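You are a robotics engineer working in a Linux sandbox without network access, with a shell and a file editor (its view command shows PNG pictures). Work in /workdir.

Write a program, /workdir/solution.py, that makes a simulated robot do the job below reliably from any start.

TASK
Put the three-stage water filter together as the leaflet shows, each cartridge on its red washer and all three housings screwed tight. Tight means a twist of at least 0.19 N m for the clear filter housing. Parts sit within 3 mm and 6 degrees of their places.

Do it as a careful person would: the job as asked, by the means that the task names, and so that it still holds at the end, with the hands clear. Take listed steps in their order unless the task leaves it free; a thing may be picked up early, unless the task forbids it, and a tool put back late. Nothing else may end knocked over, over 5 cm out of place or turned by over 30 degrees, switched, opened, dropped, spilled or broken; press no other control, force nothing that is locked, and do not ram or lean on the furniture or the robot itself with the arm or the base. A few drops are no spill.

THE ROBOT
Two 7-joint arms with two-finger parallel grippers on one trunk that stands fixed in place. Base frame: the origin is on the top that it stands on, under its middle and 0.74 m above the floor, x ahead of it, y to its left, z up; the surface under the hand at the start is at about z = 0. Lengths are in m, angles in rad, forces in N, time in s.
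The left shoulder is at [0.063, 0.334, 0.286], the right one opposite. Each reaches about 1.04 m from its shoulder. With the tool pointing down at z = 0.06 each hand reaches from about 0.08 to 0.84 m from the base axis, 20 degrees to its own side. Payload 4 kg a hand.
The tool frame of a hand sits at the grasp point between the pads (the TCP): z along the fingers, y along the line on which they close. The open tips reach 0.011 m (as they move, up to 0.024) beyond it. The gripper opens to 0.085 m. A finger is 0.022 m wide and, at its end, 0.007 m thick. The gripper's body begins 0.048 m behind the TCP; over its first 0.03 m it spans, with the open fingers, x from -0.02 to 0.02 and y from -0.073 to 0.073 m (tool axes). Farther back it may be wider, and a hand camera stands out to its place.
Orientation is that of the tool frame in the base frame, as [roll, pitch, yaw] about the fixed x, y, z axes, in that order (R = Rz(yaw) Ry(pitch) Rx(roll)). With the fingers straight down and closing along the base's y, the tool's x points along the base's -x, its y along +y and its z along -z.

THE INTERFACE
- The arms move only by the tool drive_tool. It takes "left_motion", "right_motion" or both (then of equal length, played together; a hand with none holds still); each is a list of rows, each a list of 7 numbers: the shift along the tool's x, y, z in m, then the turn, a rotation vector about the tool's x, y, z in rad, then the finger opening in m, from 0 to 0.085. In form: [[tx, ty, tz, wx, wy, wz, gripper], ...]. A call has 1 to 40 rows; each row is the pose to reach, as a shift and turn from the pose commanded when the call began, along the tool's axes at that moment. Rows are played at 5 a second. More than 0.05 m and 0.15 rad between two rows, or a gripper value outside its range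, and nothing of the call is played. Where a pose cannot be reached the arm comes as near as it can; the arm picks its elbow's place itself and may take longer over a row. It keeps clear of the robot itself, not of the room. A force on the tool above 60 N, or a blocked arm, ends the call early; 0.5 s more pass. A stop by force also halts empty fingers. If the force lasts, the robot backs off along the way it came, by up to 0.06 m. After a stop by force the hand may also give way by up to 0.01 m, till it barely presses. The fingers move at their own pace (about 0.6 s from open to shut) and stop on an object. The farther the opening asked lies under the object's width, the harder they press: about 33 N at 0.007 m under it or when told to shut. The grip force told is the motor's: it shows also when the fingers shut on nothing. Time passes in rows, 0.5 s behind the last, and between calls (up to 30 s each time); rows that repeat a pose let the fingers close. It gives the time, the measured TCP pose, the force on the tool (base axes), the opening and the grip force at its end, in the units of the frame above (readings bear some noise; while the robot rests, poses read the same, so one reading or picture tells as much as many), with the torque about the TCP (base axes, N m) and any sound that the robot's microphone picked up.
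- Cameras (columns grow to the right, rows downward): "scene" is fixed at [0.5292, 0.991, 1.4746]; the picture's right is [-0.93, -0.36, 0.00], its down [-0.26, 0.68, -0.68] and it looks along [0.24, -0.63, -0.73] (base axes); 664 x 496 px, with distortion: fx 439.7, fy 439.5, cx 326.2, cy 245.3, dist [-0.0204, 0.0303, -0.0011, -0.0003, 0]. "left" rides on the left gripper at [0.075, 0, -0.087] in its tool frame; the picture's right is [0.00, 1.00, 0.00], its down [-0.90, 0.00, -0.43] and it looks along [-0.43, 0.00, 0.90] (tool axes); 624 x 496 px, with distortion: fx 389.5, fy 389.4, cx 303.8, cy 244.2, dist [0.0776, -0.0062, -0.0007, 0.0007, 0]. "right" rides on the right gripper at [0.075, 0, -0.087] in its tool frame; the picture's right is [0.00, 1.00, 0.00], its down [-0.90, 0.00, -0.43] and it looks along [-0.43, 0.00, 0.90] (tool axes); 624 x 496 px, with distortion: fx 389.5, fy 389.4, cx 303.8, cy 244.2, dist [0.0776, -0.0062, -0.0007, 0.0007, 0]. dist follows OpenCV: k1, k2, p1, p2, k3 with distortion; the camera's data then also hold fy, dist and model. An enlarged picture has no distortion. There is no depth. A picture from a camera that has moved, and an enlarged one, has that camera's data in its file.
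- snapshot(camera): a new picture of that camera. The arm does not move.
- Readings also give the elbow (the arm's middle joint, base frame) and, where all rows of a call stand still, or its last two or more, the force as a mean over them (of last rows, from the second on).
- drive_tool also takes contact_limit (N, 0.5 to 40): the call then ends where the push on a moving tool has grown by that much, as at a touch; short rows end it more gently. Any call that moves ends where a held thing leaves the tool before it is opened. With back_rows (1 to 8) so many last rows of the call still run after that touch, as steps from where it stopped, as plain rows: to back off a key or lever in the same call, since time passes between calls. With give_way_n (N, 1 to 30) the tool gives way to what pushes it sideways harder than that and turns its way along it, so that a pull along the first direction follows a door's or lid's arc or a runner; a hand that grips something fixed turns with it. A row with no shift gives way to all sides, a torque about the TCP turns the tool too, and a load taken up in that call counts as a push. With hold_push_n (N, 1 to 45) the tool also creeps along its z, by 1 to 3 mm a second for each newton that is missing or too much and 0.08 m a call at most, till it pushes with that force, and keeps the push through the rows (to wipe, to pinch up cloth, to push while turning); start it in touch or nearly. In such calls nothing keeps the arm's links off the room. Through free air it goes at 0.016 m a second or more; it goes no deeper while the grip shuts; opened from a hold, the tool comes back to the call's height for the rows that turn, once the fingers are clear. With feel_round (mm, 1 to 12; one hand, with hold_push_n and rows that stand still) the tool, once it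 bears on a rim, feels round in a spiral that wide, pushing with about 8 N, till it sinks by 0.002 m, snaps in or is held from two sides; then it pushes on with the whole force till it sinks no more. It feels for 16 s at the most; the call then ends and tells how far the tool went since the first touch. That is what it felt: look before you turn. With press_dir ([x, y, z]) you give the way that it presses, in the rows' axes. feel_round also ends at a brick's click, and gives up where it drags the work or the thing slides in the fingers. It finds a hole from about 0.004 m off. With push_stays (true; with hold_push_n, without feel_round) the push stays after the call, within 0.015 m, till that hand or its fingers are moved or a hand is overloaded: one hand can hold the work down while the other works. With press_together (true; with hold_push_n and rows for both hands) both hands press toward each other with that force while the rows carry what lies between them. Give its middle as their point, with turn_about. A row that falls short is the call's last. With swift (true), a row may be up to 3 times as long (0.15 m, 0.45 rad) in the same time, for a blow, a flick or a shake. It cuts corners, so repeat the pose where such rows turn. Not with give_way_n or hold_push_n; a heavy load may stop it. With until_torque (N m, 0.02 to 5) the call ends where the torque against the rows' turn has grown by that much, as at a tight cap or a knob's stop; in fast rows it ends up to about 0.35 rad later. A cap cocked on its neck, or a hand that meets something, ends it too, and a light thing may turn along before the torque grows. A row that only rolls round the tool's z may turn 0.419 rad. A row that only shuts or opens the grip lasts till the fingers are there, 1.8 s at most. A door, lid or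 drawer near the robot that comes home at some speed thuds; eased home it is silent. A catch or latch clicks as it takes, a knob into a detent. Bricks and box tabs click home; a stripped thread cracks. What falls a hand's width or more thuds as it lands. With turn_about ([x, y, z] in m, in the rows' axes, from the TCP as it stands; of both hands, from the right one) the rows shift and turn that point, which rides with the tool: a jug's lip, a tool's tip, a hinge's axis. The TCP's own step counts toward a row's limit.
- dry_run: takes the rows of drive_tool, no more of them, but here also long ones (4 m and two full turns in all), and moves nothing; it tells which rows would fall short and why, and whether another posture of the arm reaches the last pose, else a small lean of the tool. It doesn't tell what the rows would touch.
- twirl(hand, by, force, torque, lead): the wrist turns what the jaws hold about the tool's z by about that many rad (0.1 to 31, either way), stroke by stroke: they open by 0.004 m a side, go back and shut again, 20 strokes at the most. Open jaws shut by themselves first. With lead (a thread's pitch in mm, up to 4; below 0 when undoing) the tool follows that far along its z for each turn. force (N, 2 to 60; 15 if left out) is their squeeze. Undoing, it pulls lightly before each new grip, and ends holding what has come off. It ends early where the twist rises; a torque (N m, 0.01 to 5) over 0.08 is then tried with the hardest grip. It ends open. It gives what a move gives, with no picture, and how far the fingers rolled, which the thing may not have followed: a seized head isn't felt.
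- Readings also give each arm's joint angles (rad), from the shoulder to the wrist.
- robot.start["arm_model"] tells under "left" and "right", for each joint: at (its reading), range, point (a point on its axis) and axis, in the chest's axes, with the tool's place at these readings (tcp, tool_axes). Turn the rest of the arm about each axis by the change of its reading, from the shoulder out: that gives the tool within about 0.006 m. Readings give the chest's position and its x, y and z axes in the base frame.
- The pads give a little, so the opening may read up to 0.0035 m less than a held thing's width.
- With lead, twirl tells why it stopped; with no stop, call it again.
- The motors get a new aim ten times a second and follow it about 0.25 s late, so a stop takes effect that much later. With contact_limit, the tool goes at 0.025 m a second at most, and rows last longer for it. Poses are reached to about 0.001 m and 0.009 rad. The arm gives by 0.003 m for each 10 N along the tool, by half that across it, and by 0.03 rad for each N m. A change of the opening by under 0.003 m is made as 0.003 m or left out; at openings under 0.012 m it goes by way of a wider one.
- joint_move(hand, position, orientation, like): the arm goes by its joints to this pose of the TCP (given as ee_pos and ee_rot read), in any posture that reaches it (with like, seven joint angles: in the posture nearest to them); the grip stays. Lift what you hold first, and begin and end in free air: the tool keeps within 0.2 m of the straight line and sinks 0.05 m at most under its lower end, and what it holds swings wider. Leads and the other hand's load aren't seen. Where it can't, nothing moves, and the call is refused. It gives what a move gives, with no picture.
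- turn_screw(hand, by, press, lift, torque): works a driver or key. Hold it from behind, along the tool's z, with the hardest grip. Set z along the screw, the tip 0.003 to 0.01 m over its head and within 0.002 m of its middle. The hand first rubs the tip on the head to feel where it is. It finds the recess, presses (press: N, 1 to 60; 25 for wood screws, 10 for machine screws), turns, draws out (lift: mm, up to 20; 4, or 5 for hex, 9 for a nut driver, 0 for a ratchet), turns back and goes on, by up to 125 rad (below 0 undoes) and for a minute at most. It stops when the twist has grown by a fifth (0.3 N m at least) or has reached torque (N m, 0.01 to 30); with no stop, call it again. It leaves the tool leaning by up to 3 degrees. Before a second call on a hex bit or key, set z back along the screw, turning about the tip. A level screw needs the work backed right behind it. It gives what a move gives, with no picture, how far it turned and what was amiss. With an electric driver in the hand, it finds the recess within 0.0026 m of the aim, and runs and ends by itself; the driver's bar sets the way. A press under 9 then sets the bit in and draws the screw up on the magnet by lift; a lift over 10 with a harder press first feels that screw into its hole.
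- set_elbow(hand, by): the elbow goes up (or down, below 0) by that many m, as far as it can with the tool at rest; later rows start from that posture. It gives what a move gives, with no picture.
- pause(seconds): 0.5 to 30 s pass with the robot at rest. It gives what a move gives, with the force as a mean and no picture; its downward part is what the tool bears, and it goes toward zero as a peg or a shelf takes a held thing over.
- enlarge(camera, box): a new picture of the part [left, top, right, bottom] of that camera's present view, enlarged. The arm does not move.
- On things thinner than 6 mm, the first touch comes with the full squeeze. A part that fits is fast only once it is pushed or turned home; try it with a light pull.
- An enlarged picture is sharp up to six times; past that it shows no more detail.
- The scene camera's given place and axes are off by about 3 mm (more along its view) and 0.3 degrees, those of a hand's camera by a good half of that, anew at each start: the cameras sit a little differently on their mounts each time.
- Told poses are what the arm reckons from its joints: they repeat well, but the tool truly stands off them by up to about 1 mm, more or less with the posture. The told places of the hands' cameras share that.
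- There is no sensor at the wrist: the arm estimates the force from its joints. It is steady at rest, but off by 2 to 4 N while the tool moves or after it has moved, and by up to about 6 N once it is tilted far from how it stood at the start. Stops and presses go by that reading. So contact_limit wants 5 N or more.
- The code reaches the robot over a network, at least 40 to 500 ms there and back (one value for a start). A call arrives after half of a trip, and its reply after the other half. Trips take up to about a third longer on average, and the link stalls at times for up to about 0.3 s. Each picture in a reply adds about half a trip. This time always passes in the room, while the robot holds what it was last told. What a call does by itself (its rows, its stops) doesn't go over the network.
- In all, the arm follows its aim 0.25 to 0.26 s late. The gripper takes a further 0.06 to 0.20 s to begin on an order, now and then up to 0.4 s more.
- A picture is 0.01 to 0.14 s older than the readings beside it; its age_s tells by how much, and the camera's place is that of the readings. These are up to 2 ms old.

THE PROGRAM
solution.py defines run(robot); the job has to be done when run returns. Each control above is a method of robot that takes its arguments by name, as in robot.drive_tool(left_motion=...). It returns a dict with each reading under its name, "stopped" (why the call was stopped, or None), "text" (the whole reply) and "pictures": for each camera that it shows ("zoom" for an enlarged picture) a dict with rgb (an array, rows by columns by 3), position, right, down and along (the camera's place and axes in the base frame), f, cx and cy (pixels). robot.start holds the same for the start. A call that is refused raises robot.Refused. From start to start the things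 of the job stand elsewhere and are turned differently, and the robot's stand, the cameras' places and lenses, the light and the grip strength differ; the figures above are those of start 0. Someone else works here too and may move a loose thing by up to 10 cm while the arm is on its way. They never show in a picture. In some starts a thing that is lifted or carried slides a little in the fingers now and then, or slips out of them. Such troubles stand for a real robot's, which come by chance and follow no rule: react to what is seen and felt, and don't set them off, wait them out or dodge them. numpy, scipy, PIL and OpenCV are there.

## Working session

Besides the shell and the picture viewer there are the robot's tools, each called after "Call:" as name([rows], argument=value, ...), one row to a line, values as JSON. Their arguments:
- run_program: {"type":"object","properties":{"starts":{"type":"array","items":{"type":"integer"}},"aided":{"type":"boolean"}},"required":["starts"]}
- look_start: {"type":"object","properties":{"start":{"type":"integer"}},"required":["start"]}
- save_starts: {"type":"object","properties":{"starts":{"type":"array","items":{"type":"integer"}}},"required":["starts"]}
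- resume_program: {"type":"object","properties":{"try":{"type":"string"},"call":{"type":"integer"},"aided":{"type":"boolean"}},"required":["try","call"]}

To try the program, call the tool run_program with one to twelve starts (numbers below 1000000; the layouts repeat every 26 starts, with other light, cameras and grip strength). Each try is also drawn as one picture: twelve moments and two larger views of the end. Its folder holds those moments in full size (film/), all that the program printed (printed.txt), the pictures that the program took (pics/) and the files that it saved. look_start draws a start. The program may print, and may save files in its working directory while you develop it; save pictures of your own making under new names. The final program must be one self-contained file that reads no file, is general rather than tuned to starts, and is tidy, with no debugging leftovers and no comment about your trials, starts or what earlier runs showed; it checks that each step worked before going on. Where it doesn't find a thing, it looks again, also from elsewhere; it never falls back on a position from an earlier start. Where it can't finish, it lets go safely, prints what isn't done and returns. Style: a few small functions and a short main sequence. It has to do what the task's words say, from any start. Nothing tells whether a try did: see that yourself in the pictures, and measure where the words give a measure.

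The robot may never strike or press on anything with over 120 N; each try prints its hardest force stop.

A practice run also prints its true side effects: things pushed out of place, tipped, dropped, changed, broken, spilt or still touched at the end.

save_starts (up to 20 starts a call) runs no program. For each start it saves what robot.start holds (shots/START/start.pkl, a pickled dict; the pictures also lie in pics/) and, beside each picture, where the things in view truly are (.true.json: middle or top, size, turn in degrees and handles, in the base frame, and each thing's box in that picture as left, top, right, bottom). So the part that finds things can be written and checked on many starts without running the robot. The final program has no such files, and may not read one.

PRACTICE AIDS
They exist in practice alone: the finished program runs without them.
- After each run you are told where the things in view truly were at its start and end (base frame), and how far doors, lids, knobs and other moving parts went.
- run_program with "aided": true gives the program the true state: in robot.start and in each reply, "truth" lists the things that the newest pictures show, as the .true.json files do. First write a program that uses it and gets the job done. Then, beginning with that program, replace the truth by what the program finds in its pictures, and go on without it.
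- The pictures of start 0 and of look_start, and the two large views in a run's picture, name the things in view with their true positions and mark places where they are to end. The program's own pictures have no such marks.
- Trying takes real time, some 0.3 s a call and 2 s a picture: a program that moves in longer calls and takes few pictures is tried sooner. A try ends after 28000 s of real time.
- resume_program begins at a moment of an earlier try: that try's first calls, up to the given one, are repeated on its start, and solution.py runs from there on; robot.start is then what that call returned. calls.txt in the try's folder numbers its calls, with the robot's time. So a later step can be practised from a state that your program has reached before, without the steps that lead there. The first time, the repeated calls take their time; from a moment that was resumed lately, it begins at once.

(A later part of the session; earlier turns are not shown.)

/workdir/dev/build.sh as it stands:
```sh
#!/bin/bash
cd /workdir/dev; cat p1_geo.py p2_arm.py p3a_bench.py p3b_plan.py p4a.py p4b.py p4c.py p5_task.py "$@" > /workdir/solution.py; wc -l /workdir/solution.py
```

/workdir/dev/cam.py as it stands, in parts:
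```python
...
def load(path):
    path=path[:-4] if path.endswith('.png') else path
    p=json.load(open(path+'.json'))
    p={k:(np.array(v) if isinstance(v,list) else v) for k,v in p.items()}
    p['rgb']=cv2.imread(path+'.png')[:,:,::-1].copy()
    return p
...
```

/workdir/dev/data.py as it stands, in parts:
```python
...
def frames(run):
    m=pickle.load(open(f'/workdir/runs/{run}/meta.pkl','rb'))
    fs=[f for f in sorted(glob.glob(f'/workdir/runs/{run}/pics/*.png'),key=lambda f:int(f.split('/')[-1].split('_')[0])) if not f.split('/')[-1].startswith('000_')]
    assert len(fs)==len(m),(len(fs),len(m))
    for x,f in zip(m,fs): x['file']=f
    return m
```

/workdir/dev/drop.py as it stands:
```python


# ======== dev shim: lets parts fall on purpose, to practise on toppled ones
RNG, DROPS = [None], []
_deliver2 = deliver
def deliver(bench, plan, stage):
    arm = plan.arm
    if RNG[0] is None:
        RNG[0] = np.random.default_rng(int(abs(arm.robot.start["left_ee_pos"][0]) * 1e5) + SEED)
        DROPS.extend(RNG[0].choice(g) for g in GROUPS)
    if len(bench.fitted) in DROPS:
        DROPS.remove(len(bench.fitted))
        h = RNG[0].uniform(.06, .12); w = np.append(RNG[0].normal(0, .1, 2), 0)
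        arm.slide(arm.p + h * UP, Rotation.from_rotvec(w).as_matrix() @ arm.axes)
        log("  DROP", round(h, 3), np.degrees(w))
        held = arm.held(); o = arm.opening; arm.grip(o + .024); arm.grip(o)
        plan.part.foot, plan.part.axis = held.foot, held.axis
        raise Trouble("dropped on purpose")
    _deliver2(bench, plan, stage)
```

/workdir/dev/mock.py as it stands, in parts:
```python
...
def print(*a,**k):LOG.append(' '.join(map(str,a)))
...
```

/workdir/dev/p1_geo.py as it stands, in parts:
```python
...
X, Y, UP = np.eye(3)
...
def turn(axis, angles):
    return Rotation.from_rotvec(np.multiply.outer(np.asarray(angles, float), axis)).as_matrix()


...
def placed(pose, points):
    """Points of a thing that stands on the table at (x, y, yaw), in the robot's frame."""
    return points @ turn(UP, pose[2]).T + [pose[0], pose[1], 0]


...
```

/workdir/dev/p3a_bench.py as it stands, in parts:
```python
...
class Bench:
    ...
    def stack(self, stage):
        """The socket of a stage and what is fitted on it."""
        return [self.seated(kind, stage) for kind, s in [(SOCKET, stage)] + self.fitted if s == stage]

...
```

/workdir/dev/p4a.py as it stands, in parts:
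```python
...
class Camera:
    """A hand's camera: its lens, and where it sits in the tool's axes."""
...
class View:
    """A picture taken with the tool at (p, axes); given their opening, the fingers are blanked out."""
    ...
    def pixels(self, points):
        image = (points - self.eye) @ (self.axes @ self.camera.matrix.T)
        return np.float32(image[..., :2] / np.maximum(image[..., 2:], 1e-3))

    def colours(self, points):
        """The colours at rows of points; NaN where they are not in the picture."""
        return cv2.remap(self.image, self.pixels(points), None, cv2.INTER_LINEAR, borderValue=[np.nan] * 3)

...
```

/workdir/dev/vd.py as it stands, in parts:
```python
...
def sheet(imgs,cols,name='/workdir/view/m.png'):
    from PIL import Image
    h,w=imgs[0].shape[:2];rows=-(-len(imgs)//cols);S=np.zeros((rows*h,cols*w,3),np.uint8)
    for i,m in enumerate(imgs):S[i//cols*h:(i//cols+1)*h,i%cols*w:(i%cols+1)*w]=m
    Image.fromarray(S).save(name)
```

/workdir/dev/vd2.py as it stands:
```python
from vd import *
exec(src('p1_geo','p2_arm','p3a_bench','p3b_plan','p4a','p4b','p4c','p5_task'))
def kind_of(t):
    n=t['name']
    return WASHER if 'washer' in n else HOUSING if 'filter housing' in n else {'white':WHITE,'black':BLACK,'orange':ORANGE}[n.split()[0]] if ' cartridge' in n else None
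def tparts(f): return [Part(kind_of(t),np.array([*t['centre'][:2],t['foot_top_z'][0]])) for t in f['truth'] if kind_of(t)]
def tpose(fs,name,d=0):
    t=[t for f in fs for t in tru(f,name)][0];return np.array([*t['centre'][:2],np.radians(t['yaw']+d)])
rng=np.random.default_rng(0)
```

Call:
run_program(starts=[100,101,102,103,104,105], aided=false)

```text
start 100: the program ran to its end; ended at 758 s after 446 calls; force stops 0; side effects: none; picture: runs/028_start100/film.png
truly, at the start (base frame, m): water filter base middle [0.233, -0.183, 0.106], turned -93.0 degrees; red sealing washer middle [0.154, 0.19, 0.016], turned -90.0 degrees; red sealing washer middle [0.153, 0.12, 0.016], turned -90.0 degrees; white sediment cartridge middle [0.246, 0.119, 0.054], turned -90.0 degrees; black carbon cartridge middle [0.246, 0.049, 0.054], turned -90.0 degrees; orange resin cartridge middle [0.247, 0.189, 0.054], turned -90.0 degrees; clear filter housing middle [0.185, -0.469, 0.065], turned -77.0 degrees; clear filter housing middle [0.287, -0.509, 0.065], turned -77.0 degrees; clear filter housing middle [0.213, -0.59, 0.065], turned -77.0 degrees; water filter leaflet middle [0.488, -0.071, 0.133], turned -103.0 degrees; cartridge tray middle [0.201, 0.119, 0.01], turned -90.0 degrees; housing tray middle [0.243, -0.519, 0.007], turned -77.0 degrees; rack crank middle [0.3, 0.39, 0.492], turned to 0.0 degrees (shut 0.0, open 1080.0)
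truly, at the end (base frame, m): water filter base middle [0.232, -0.182, 0.106], turned -93.0 degrees; red sealing washer middle [0.234, -0.157, 0.055], turned 168.0 degrees; red sealing washer middle [0.239, -0.073, 0.055], turned -89.0 degrees; white sediment cartridge middle [0.238, -0.073, 0.107], turned -165.0 degrees; black carbon cartridge middle [0.234, -0.157, 0.107], turned -75.0 degrees; orange resin cartridge middle [0.229, -0.242, 0.107], turned 12.0 degrees; clear filter housing middle [0.229, -0.242, 0.101], turned 28.0 degrees; clear filter housing middle [0.234, -0.157, 0.101], turned -16.0 degrees; clear filter housing middle [0.239, -0.073, 0.101], turned 28.0 degrees; rack crank middle [0.3, 0.39, 0.492], turned to 0.0 degrees (shut 0.0, open 1080.0); water filter leaflet middle [0.488, -0.071, 0.133], turned -103.0 degrees; cartridge tray middle [0.201, 0.119, 0.01], turned -90.0 degrees
truly, parts that move: rack crank turns from 0 (shut) to 1080 (open) degrees: 0 at the start, 0 to 0 on the way, 0 at the end
Trying again: the right hand was stopped (stopped in row 5 (right hand): the held thing left the tool; the commanded pose is now the measured one).
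The filter is assembled.

start 101: the program ran to its end; ended at 913 s after 472 calls; force stops 0; side effects: none; picture: runs/028_start101/film.png
truly, at the start (base frame, m): water filter base middle [0.199, -0.18, 0.106], turned -90.0 degrees; red sealing washer middle [0.132, 0.185, 0.016], turned -90.0 degrees; red sealing washer middle [0.132, 0.115, 0.016], turned -90.0 degrees; red sealing washer middle [0.132, 0.045, 0.016], turned -90.0 degrees; orange resin cartridge middle [0.225, 0.185, 0.054], turned -90.0 degrees; clear filter housing middle [0.135, -0.433, 0.065], turned -90.0 degrees; clear filter housing middle [0.225, -0.495, 0.065], turned -90.0 degrees; clear filter housing middle [0.135, -0.557, 0.065], turned -90.0 degrees; water filter leaflet middle [0.5, -0.284, 0.133], turned -87.0 degrees; housing tray middle [0.18, -0.495, 0.007], turned -90.0 degrees
truly, at the end (base frame, m): water filter base middle [0.199, -0.18, 0.106], turned -89.0 degrees; red sealing washer middle [0.2, -0.239, 0.055], turned 74.0 degrees; red sealing washer middle [0.198, -0.155, 0.055], turned -165.0 degrees; white sediment cartridge middle [0.197, -0.069, 0.107], turned -85.0 degrees; black carbon cartridge middle [0.199, -0.155, 0.107], turned -74.0 degrees; orange resin cartridge middle [0.2, -0.239, 0.107], turned 39.0 degrees; clear filter housing middle [0.2, -0.24, 0.101], turned 31.0 degrees; clear filter housing middle [0.199, -0.155, 0.101], turned 0.0 degrees; clear filter housing middle [0.197, -0.07, 0.101], turned 39.0 degrees; cartridge tray middle [0.18, 0.115, 0.01], turned -90.0 degrees; water filter leaflet middle [0.5, -0.284, 0.133], turned -87.0 degrees
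Trying again: the left hand was stopped (stopped in row 4 (left hand): the held thing left the tool; the commanded pose is now the measured one).
The filter is assembled.

start 102: the program ran to its end; ended at 697 s after 426 calls; force stops 0; side effects: none; picture: runs/028_start102/film.png
truly, at the start (base frame, m): water filter base middle [0.193, -0.173, 0.106], turned -91.0 degrees; red sealing washer middle [0.132, 0.185, 0.016], turned -90.0 degrees; red sealing washer middle [0.132, 0.115, 0.016], turned -90.0 degrees; red sealing washer middle [0.132, 0.045, 0.016], turned -90.0 degrees; white sediment cartridge middle [0.225, 0.115, 0.054], turned -90.0 degrees; black carbon cartridge middle [0.225, 0.045, 0.054], turned -90.0 degrees; orange resin cartridge middle [0.225, 0.185, 0.054], turned -90.0 degrees; clear filter housing middle [0.196, -0.446, 0.065], turned -102.0 degrees; clear filter housing middle [0.272, -0.526, 0.065], turned -102.0 degrees; clear filter housing middle [0.171, -0.568, 0.065], turned -102.0 degrees; water filter leaflet middle [0.487, -0.195, 0.133], turned -88.0 degrees; housing tray middle [0.228, -0.516, 0.007], turned -102.0 degrees
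truly, at the end (base frame, m): water filter base middle [0.193, -0.172, 0.106], turned -91.0 degrees; red sealing washer middle [0.192, -0.232, 0.055], turned 74.0 degrees; red sealing washer middle [0.193, -0.147, 0.055], turned -165.0 degrees; red sealing washer middle [0.194, -0.062, 0.055], turned -106.0 degrees; white sediment cartridge middle [0.194, -0.062, 0.107], turned -90.0 degrees; black carbon cartridge middle [0.193, -0.148, 0.107], turned -60.0 degrees; orange resin cartridge middle [0.193, -0.232, 0.107], turned 30.0 degrees; clear filter housing middle [0.192, -0.232, 0.101], turned 4.0 degrees; clear filter housing middle [0.193, -0.147, 0.101], turned -12.0 degrees; clear filter housing middle [0.194, -0.062, 0.101], turned 18.0 degrees; rack crank middle [0.3, 0.39, 0.492], turned to 0.0 degrees (shut 0.0, open 1080.0); cartridge tray middle [0.18, 0.115, 0.01], turned -90.0 degrees; water filter leaflet middle [0.487, -0.195, 0.133], turned -88.0 degrees
truly, parts that move: rack crank turns from 0 (shut) to 1080 (open) degrees: 0 at the start, 0 to 0 on the way, 0 at the end
The filter is assembled.

start 103: the program ran to its end; ended at 808 s after 465 calls; force stops 0; side effects: none; picture: runs/028_start103/film.png
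truly, at the start (base frame, m): water filter base middle [0.2, -0.192, 0.106], turned -91.0 degrees; red sealing washer middle [0.192, 0.122, 0.016], turned -90.0 degrees; red sealing washer middle [0.192, 0.052, 0.016], turned -90.0 degrees; white sediment cartridge middle [0.285, 0.121, 0.054], turned -90.0 degrees; black carbon cartridge middle [0.285, 0.051, 0.054], turned -90.0 degrees; orange resin cartridge middle [0.286, 0.191, 0.054], turned -90.0 degrees; clear filter housing middle [0.178, -0.459, 0.065], turned -92.0 degrees; clear filter housing middle [0.266, -0.524, 0.065], turned -92.0 degrees; clear filter housing middle [0.173, -0.583, 0.065], turned -92.0 degrees; housing tray middle [0.221, -0.523, 0.007], turned -92.0 degrees; water filter leaflet middle [0.484, -0.303, 0.133], turned -92.0 degrees; cartridge tray middle [0.24, 0.122, 0.01], turned -90.0 degrees
truly, at the end (base frame, m): water filter base middle [0.201, -0.192, 0.106], turned -91.0 degrees; red sealing washer middle [0.201, -0.251, 0.055], turned 63.0 degrees; red sealing washer middle [0.201, -0.167, 0.055], turned -166.0 degrees; red sealing washer middle [0.202, -0.082, 0.055], turned -90.0 degrees; white sediment cartridge middle [0.202, -0.082, 0.107], turned -90.0 degrees; black carbon cartridge middle [0.201, -0.167, 0.107], turned -90.0 degrees; orange resin cartridge middle [0.201, -0.252, 0.107], turned 14.0 degrees; clear filter housing middle [0.201, -0.252, 0.101], turned -8.0 degrees; clear filter housing middle [0.202, -0.167, 0.101], turned -2.0 degrees; clear filter housing middle [0.203, -0.082, 0.101], turned 27.0 degrees; water filter leaflet middle [0.484, -0.303, 0.133], turned -92.0 degrees; cartridge tray middle [0.24, 0.122, 0.01], turned -90.0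 degrees
truly, parts that move: rack crank turns from 0 (shut) to 1080 (open) degrees: 0 at the start, 0 to 0 on the way, 0 at the end
Trying again: the right hand was stopped (stopped in row 5 (right hand): the held thing left the tool; the commanded pose is now the measured one).
The filter is assembled.

start 104: the program ran to its end; ended at 662 s after 392 calls; force stops 0; side effects: none; picture: runs/028_start104/film.png
truly, at the start (base frame, m): water filter base middle [0.348, -0.102, 0.106], turned 143.0 degrees; red sealing washer middle [0.671, -0.3, 0.016], turned 136.0 degrees; red sealing washer middle [0.62, -0.252, 0.016], turned 136.0 degrees; red sealing washer middle [0.569, -0.203, 0.016], turned 136.0 degrees; white sediment cartridge middle [0.556, -0.319, 0.054], turned 136.0 degrees; black carbon cartridge middle [0.505, -0.271, 0.054], turned 136.0 degrees; orange resin cartridge middle [0.606, -0.367, 0.054], turned 136.0 degrees; clear filter housing middle [0.202, 0.13, 0.065], turned 133.0 degrees; clear filter housing middle [0.094, 0.115, 0.065], turned 133.0 degrees; clear filter housing middle [0.118, 0.221, 0.065], turned 133.0 degrees; rack crank middle [0.7, -0.558, 0.492], turned to 0.0 degrees (shut 0.0, open 1080.0); water filter leaflet middle [0.301, -0.328, 0.133], turned 132.0 degrees; cartridge tray middle [0.587, -0.286, 0.01], turned 136.0 degrees
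truly, at the end (base frame, m): water filter base middle [0.348, -0.103, 0.106], turned 143.0 degrees; red sealing washer middle [0.301, -0.066, 0.055], turned -179.0 degrees; red sealing washer middle [0.368, -0.118, 0.055], turned 107.0 degrees; white sediment cartridge middle [0.436, -0.17, 0.107], turned 76.0 degrees; black carbon cartridge middle [0.367, -0.118, 0.107], turned 165.0 degrees; orange resin cartridge middle [0.3, -0.067, 0.107], turned -130.0 degrees; clear filter housing middle [0.301, -0.066, 0.101], turned 103.0 degrees; clear filter housing middle [0.368, -0.118, 0.101], turned 72.0 degrees; clear filter housing middle [0.436, -0.17, 0.101], turned 136.0 degrees; water filter leaflet middle [0.301, -0.328, 0.133], turned 132.0 degrees; cartridge tray middle [0.587, -0.286, 0.01], turned 136.0 degrees
truly, parts that move: rack crank turns from 0 (shut) to 1080 (open) degrees: 0 at the start, 0 to 0 on the way, 0 at the end
The filter is assembled.

start 105: the program ran to its end; ended at 643 s after 399 calls; force stops 0; side effects: none; picture: runs/028_start105/film.png
truly, at the start (base frame, m): water filter base middle [0.23, -0.198, 0.106], turned -93.0 degrees; red sealing washer middle [0.132, 0.185, 0.016], turned -90.0 degrees; red sealing washer middle [0.132, 0.115, 0.016], turned -90.0 degrees; red sealing washer middle [0.132, 0.045, 0.016], turned -90.0 degrees; white sediment cartridge middle [0.225, 0.115, 0.054], turned -90.0 degrees; black carbon cartridge middle [0.225, 0.045, 0.054], turned -90.0 degrees; orange resin cartridge middle [0.225, 0.185, 0.054], turned -90.0 degrees; clear filter housing middle [0.172, -0.463, 0.065], turned -82.0 degrees; clear filter housing middle [0.27, -0.512, 0.065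], turned -82.0 degrees; water filter leaflet middle [0.491, -0.27, 0.133], turned -94.0 degrees; housing tray middle [0.226, -0.518, 0.007], turned -82.0 degrees
truly, at the end (base frame, m): water filter base middle [0.23, -0.198, 0.106], turned -93.0 degrees; red sealing washer middle [0.227, -0.257, 0.055], turned -31.0 degrees; red sealing washer middle [0.231, -0.172, 0.055], turned -46.0 degrees; red sealing washer middle [0.236, -0.088, 0.055], turned -105.0 degrees; white sediment cartridge middle [0.235, -0.088, 0.107], turned -105.0 degrees; black carbon cartridge middle [0.231, -0.173, 0.107], turned -75.0 degrees; orange resin cartridge middle [0.227, -0.257, 0.107], turned 30.0 degrees; clear filter housing middle [0.227, -0.258, 0.101], turned 23.0 degrees; clear filter housing middle [0.231, -0.173, 0.101], turned -7.0 degrees; clear filter housing middle [0.235, -0.088, 0.101], turned 38.0 degrees; rack crank middle [0.3, 0.39, 0.492], turned to 0.0 degrees (shut 0.0, open 1080.0); cartridge tray middle [0.18, 0.115, 0.01], turned -90.0 degrees; water filter leaflet middle [0.491, -0.27, 0.133], turned -94.0 degrees
truly, parts that move: rack crank turns from 0 (shut) to 1080 (open) degrees: 0 at the start, 0 to 0 on the way, 0 at the end
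The filter is assembled.
```

View /workdir/runs/028_start100/film.png

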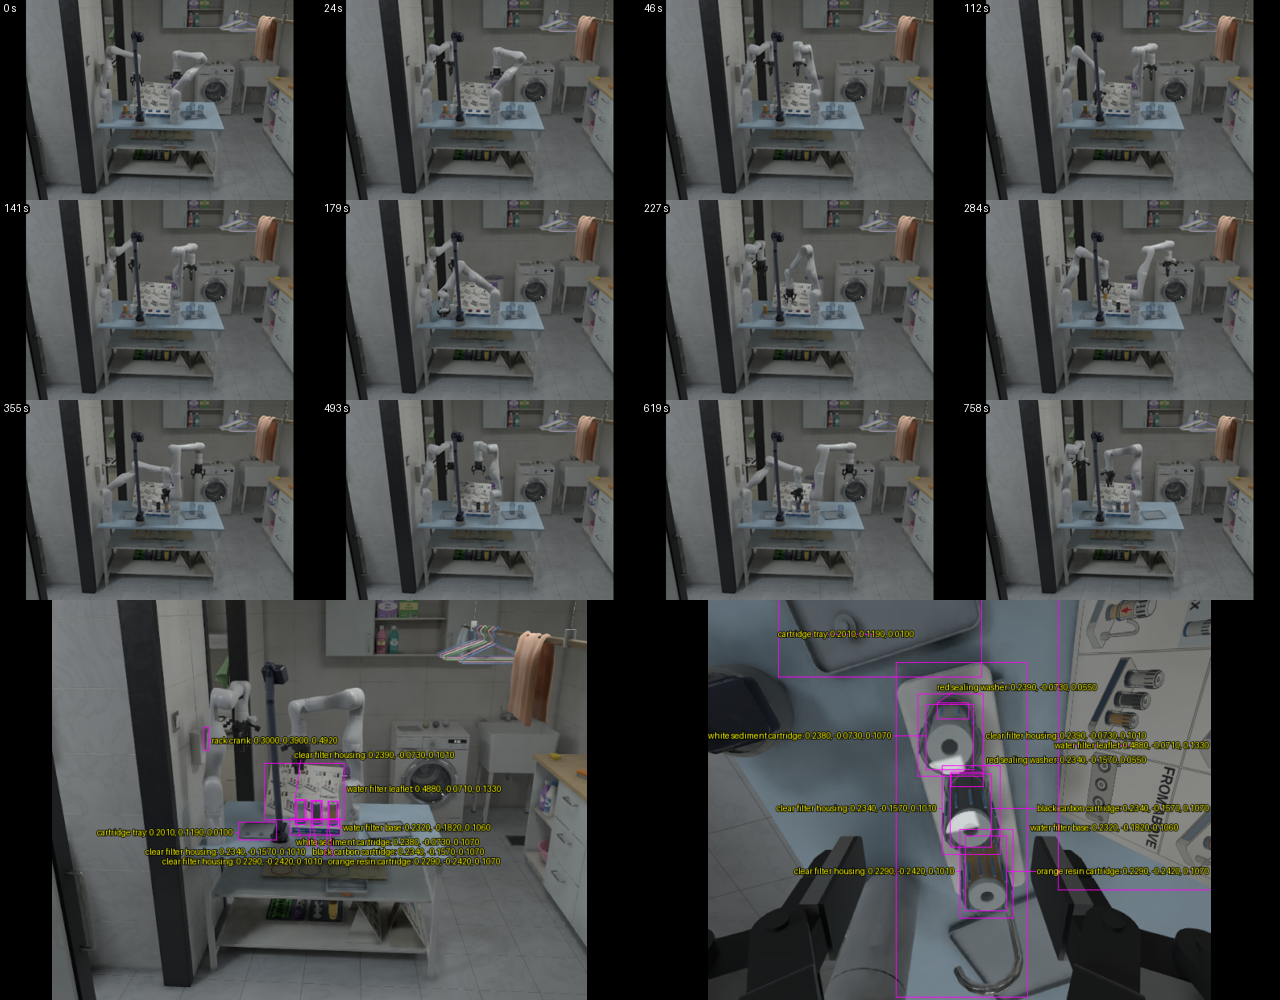

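```bash
cd /workdir/runs; ls 028_start100 028_start100/film; ls 028_start100/pics | head -5; ls 028_start100/pics | wc -l; cat 028_start100/pics/$(ls 028_start100/pics | grep json | sed -n 5p) | head -c 700; echo; grep -n -i "left the tool\|thud\|crack" 028_start10*/calls.txt | cut -c1-220 | head; sed -n 20,24p 028_start100/calls.txt | cut -c1-250
```

```text
028_start100:
calls.txt
film
film.png
pics
printed.txt
solution.py

028_start100/film:
00_0s.png
01_24s.png
02_46s.png
03_112s.png
04_141s.png
05_179s.png
06_227s.png
07_284s.png
08_355s.png
09_493s.png
10_619s.png
11_758s.png
000_left.json
000_left.png
000_right.json
000_right.png
000_scene.json
138
{"position": [0.4254, 0.0669, 0.4758], "right": [-1.0, 0.0012, -0.0004], "down": [0.001, 0.901, 0.4339], "along": [0.0008, 0.4339, -0.901], "f": 389.5, "cx": 303.8, "cy": 244.2, "fy": 389.4, "dist": [0.0776, -0.0062, -0.0007, 0.0007, 0], "model": "radial", "age_s": 0.102}
20 40.4 s snapshot
21 45.7 s joint_move
22 45.8 s snapshot
23 54.1 s drive_tool
24 56.2 s joint_move
```

```bash
cd /workdir/dev; cat data.py | head -30; cat > y7.py <<'E'
from vd2 import *
import os,cv2
runs={}
for r in sorted(glob.glob('/workdir/runs/0[12]*_start*')):
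    if os.path.exists(r+'/meta.pkl') and int(os.path.basename(r)[:3])>=17: runs[int(r.split('start')[1])]=os.path.basename(r)
ims=[]
for n in sorted(runs):
    F=data.frames(runs[n]);F=[f for f in F if f['truth']]
    try:pose=tpose(F,'leaflet',-90)
    except IndexError:continue
    u,v=np.meshgrid(np.linspace(-.21,.21,420),np.linspace(1,0,300))
    P=placed(pose,np.stack([.096-.146*v,u,.265*v],-1).reshape(-1,3)).reshape(300,420,3)
    N=turn(UP,pose[2])@[.876,0,.483];out=np.zeros((300,420,3),np.uint8);best=np.zeros((300,420));C={}
    for f in F[:16]:
        p=cam.load(f['file']);c=C.setdefault(f['side'],None) or Camera(p,f['p'],f['axes']);C[f['side']]=c
        w=View(c,p['rgb'],f['p'],f['axes'],f['width']);px=w.pixels(P)
        img=cv2.remap(cv2.remap(w.rgb,*c.maps,cv2.INTER_LINEAR),px,None,cv2.INTER_LINEAR)
        d=w.eye-P;q=(d@N)/np.linalg.norm(d,axis=2)**3*np.isfinite(w.colours(P)[...,0])*(px[...,1]<330)
        out[q>best]=img[q>best];best=np.maximum(best,q)
    out=np.uint8(np.clip(out*(220/np.percentile(out,90).clip(30)),0,255))
    cv2.putText(out,str(n),(180,160),0,1,(255,0,0),2);ims.append(cv2.resize(out,(300,214),interpolation=cv2.INTER_AREA))
print(len(ims));sheet(ims,5)
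E
python3 y7.py
```

```text
import pickle,glob,sys,numpy as np
sys.path.insert(0,'/workdir/dev')
import cam
def frames(run):
    m=pickle.load(open(f'/workdir/runs/{run}/meta.pkl','rb'))
    fs=[f for f in sorted(glob.glob(f'/workdir/runs/{run}/pics/*.png'),key=lambda f:int(f.split('/')[-1].split('_')[0])) if not f.split('/')[-1].startswith('000_')]
    assert len(fs)==len(m),(len(fs),len(m))
    for x,f in zip(m,fs): x['file']=f
    return m
27
```

View /workdir/view/m.png

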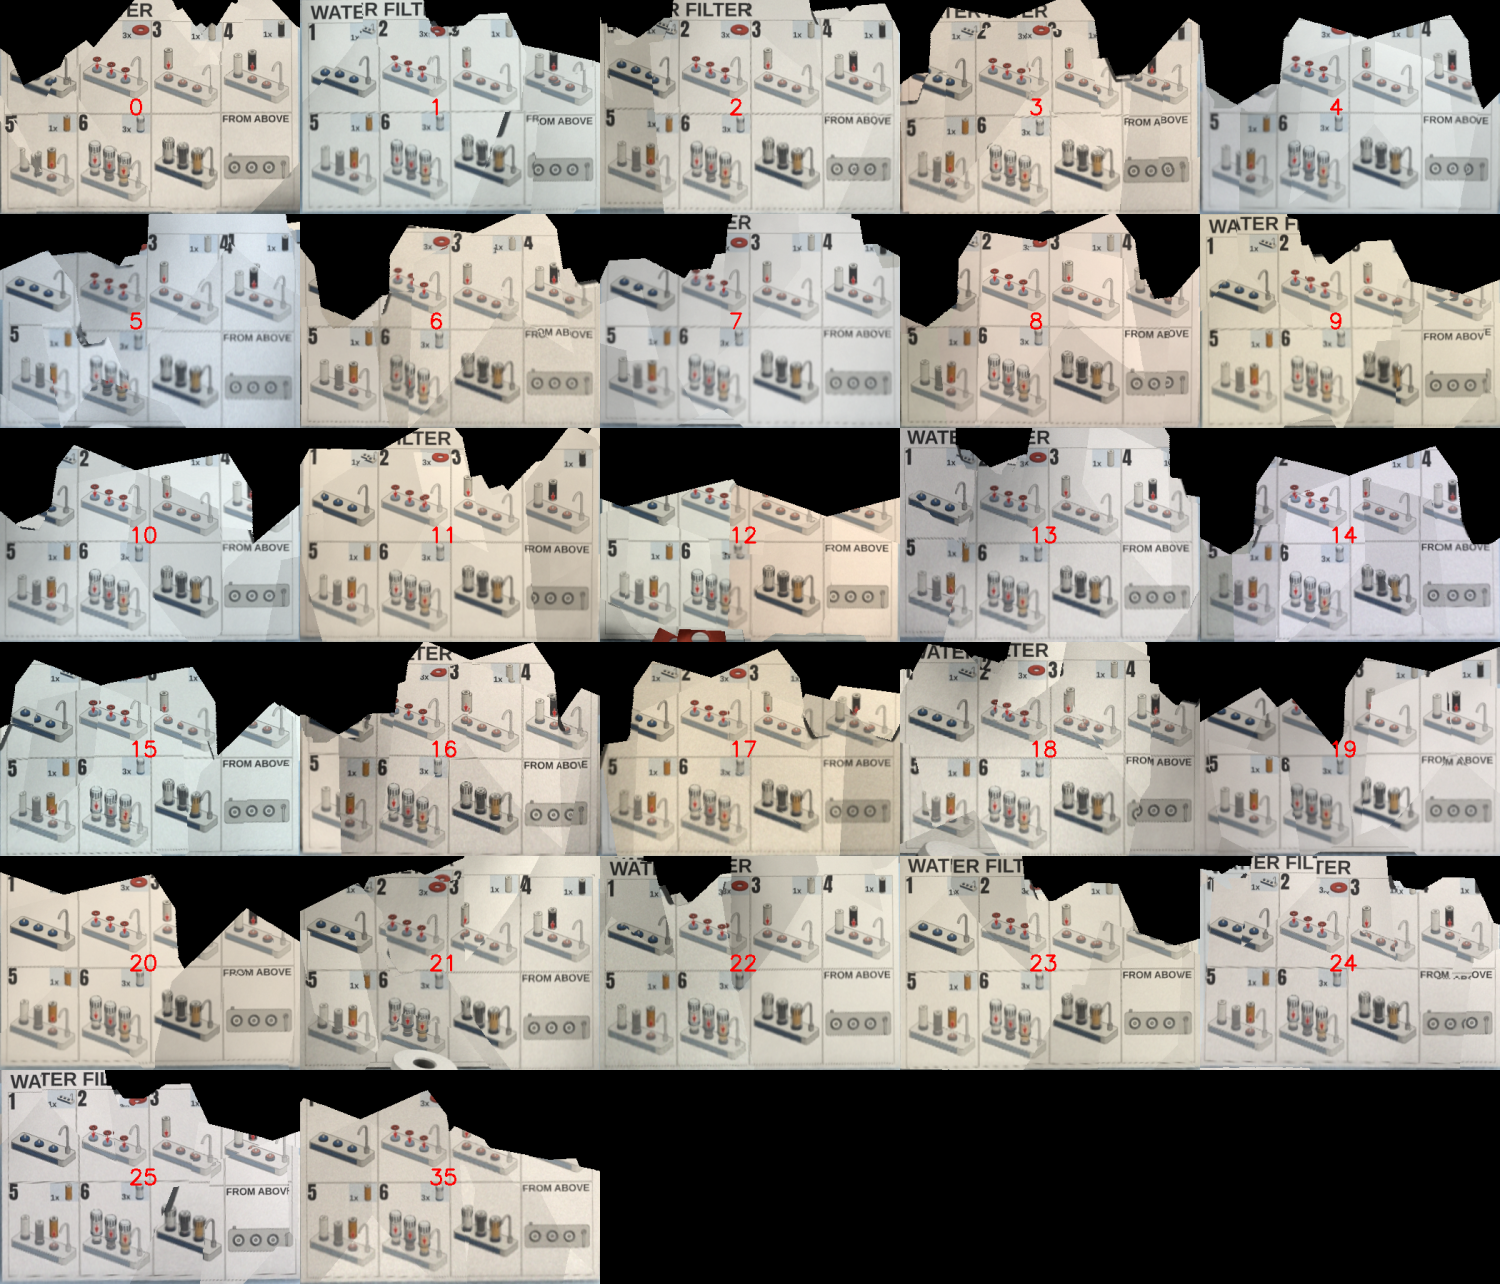

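```bash
cd /workdir/dev; cp ../solution.py old/solution_028_clean.py; cat seed1.py seed2.py seed3.py; ./build.sh log.py drop.py seed3.py
```

```text
SEED, GROUPS = 0, ([3, 4, 5], [6, 7, 8])

SEED, GROUPS = 1, ([0, 1, 2], [3, 4, 5, 6, 7, 8])

SEED, GROUPS = 2, ([3, 4, 5], [6, 7], [8])
1221 /workdir/solution.py
```

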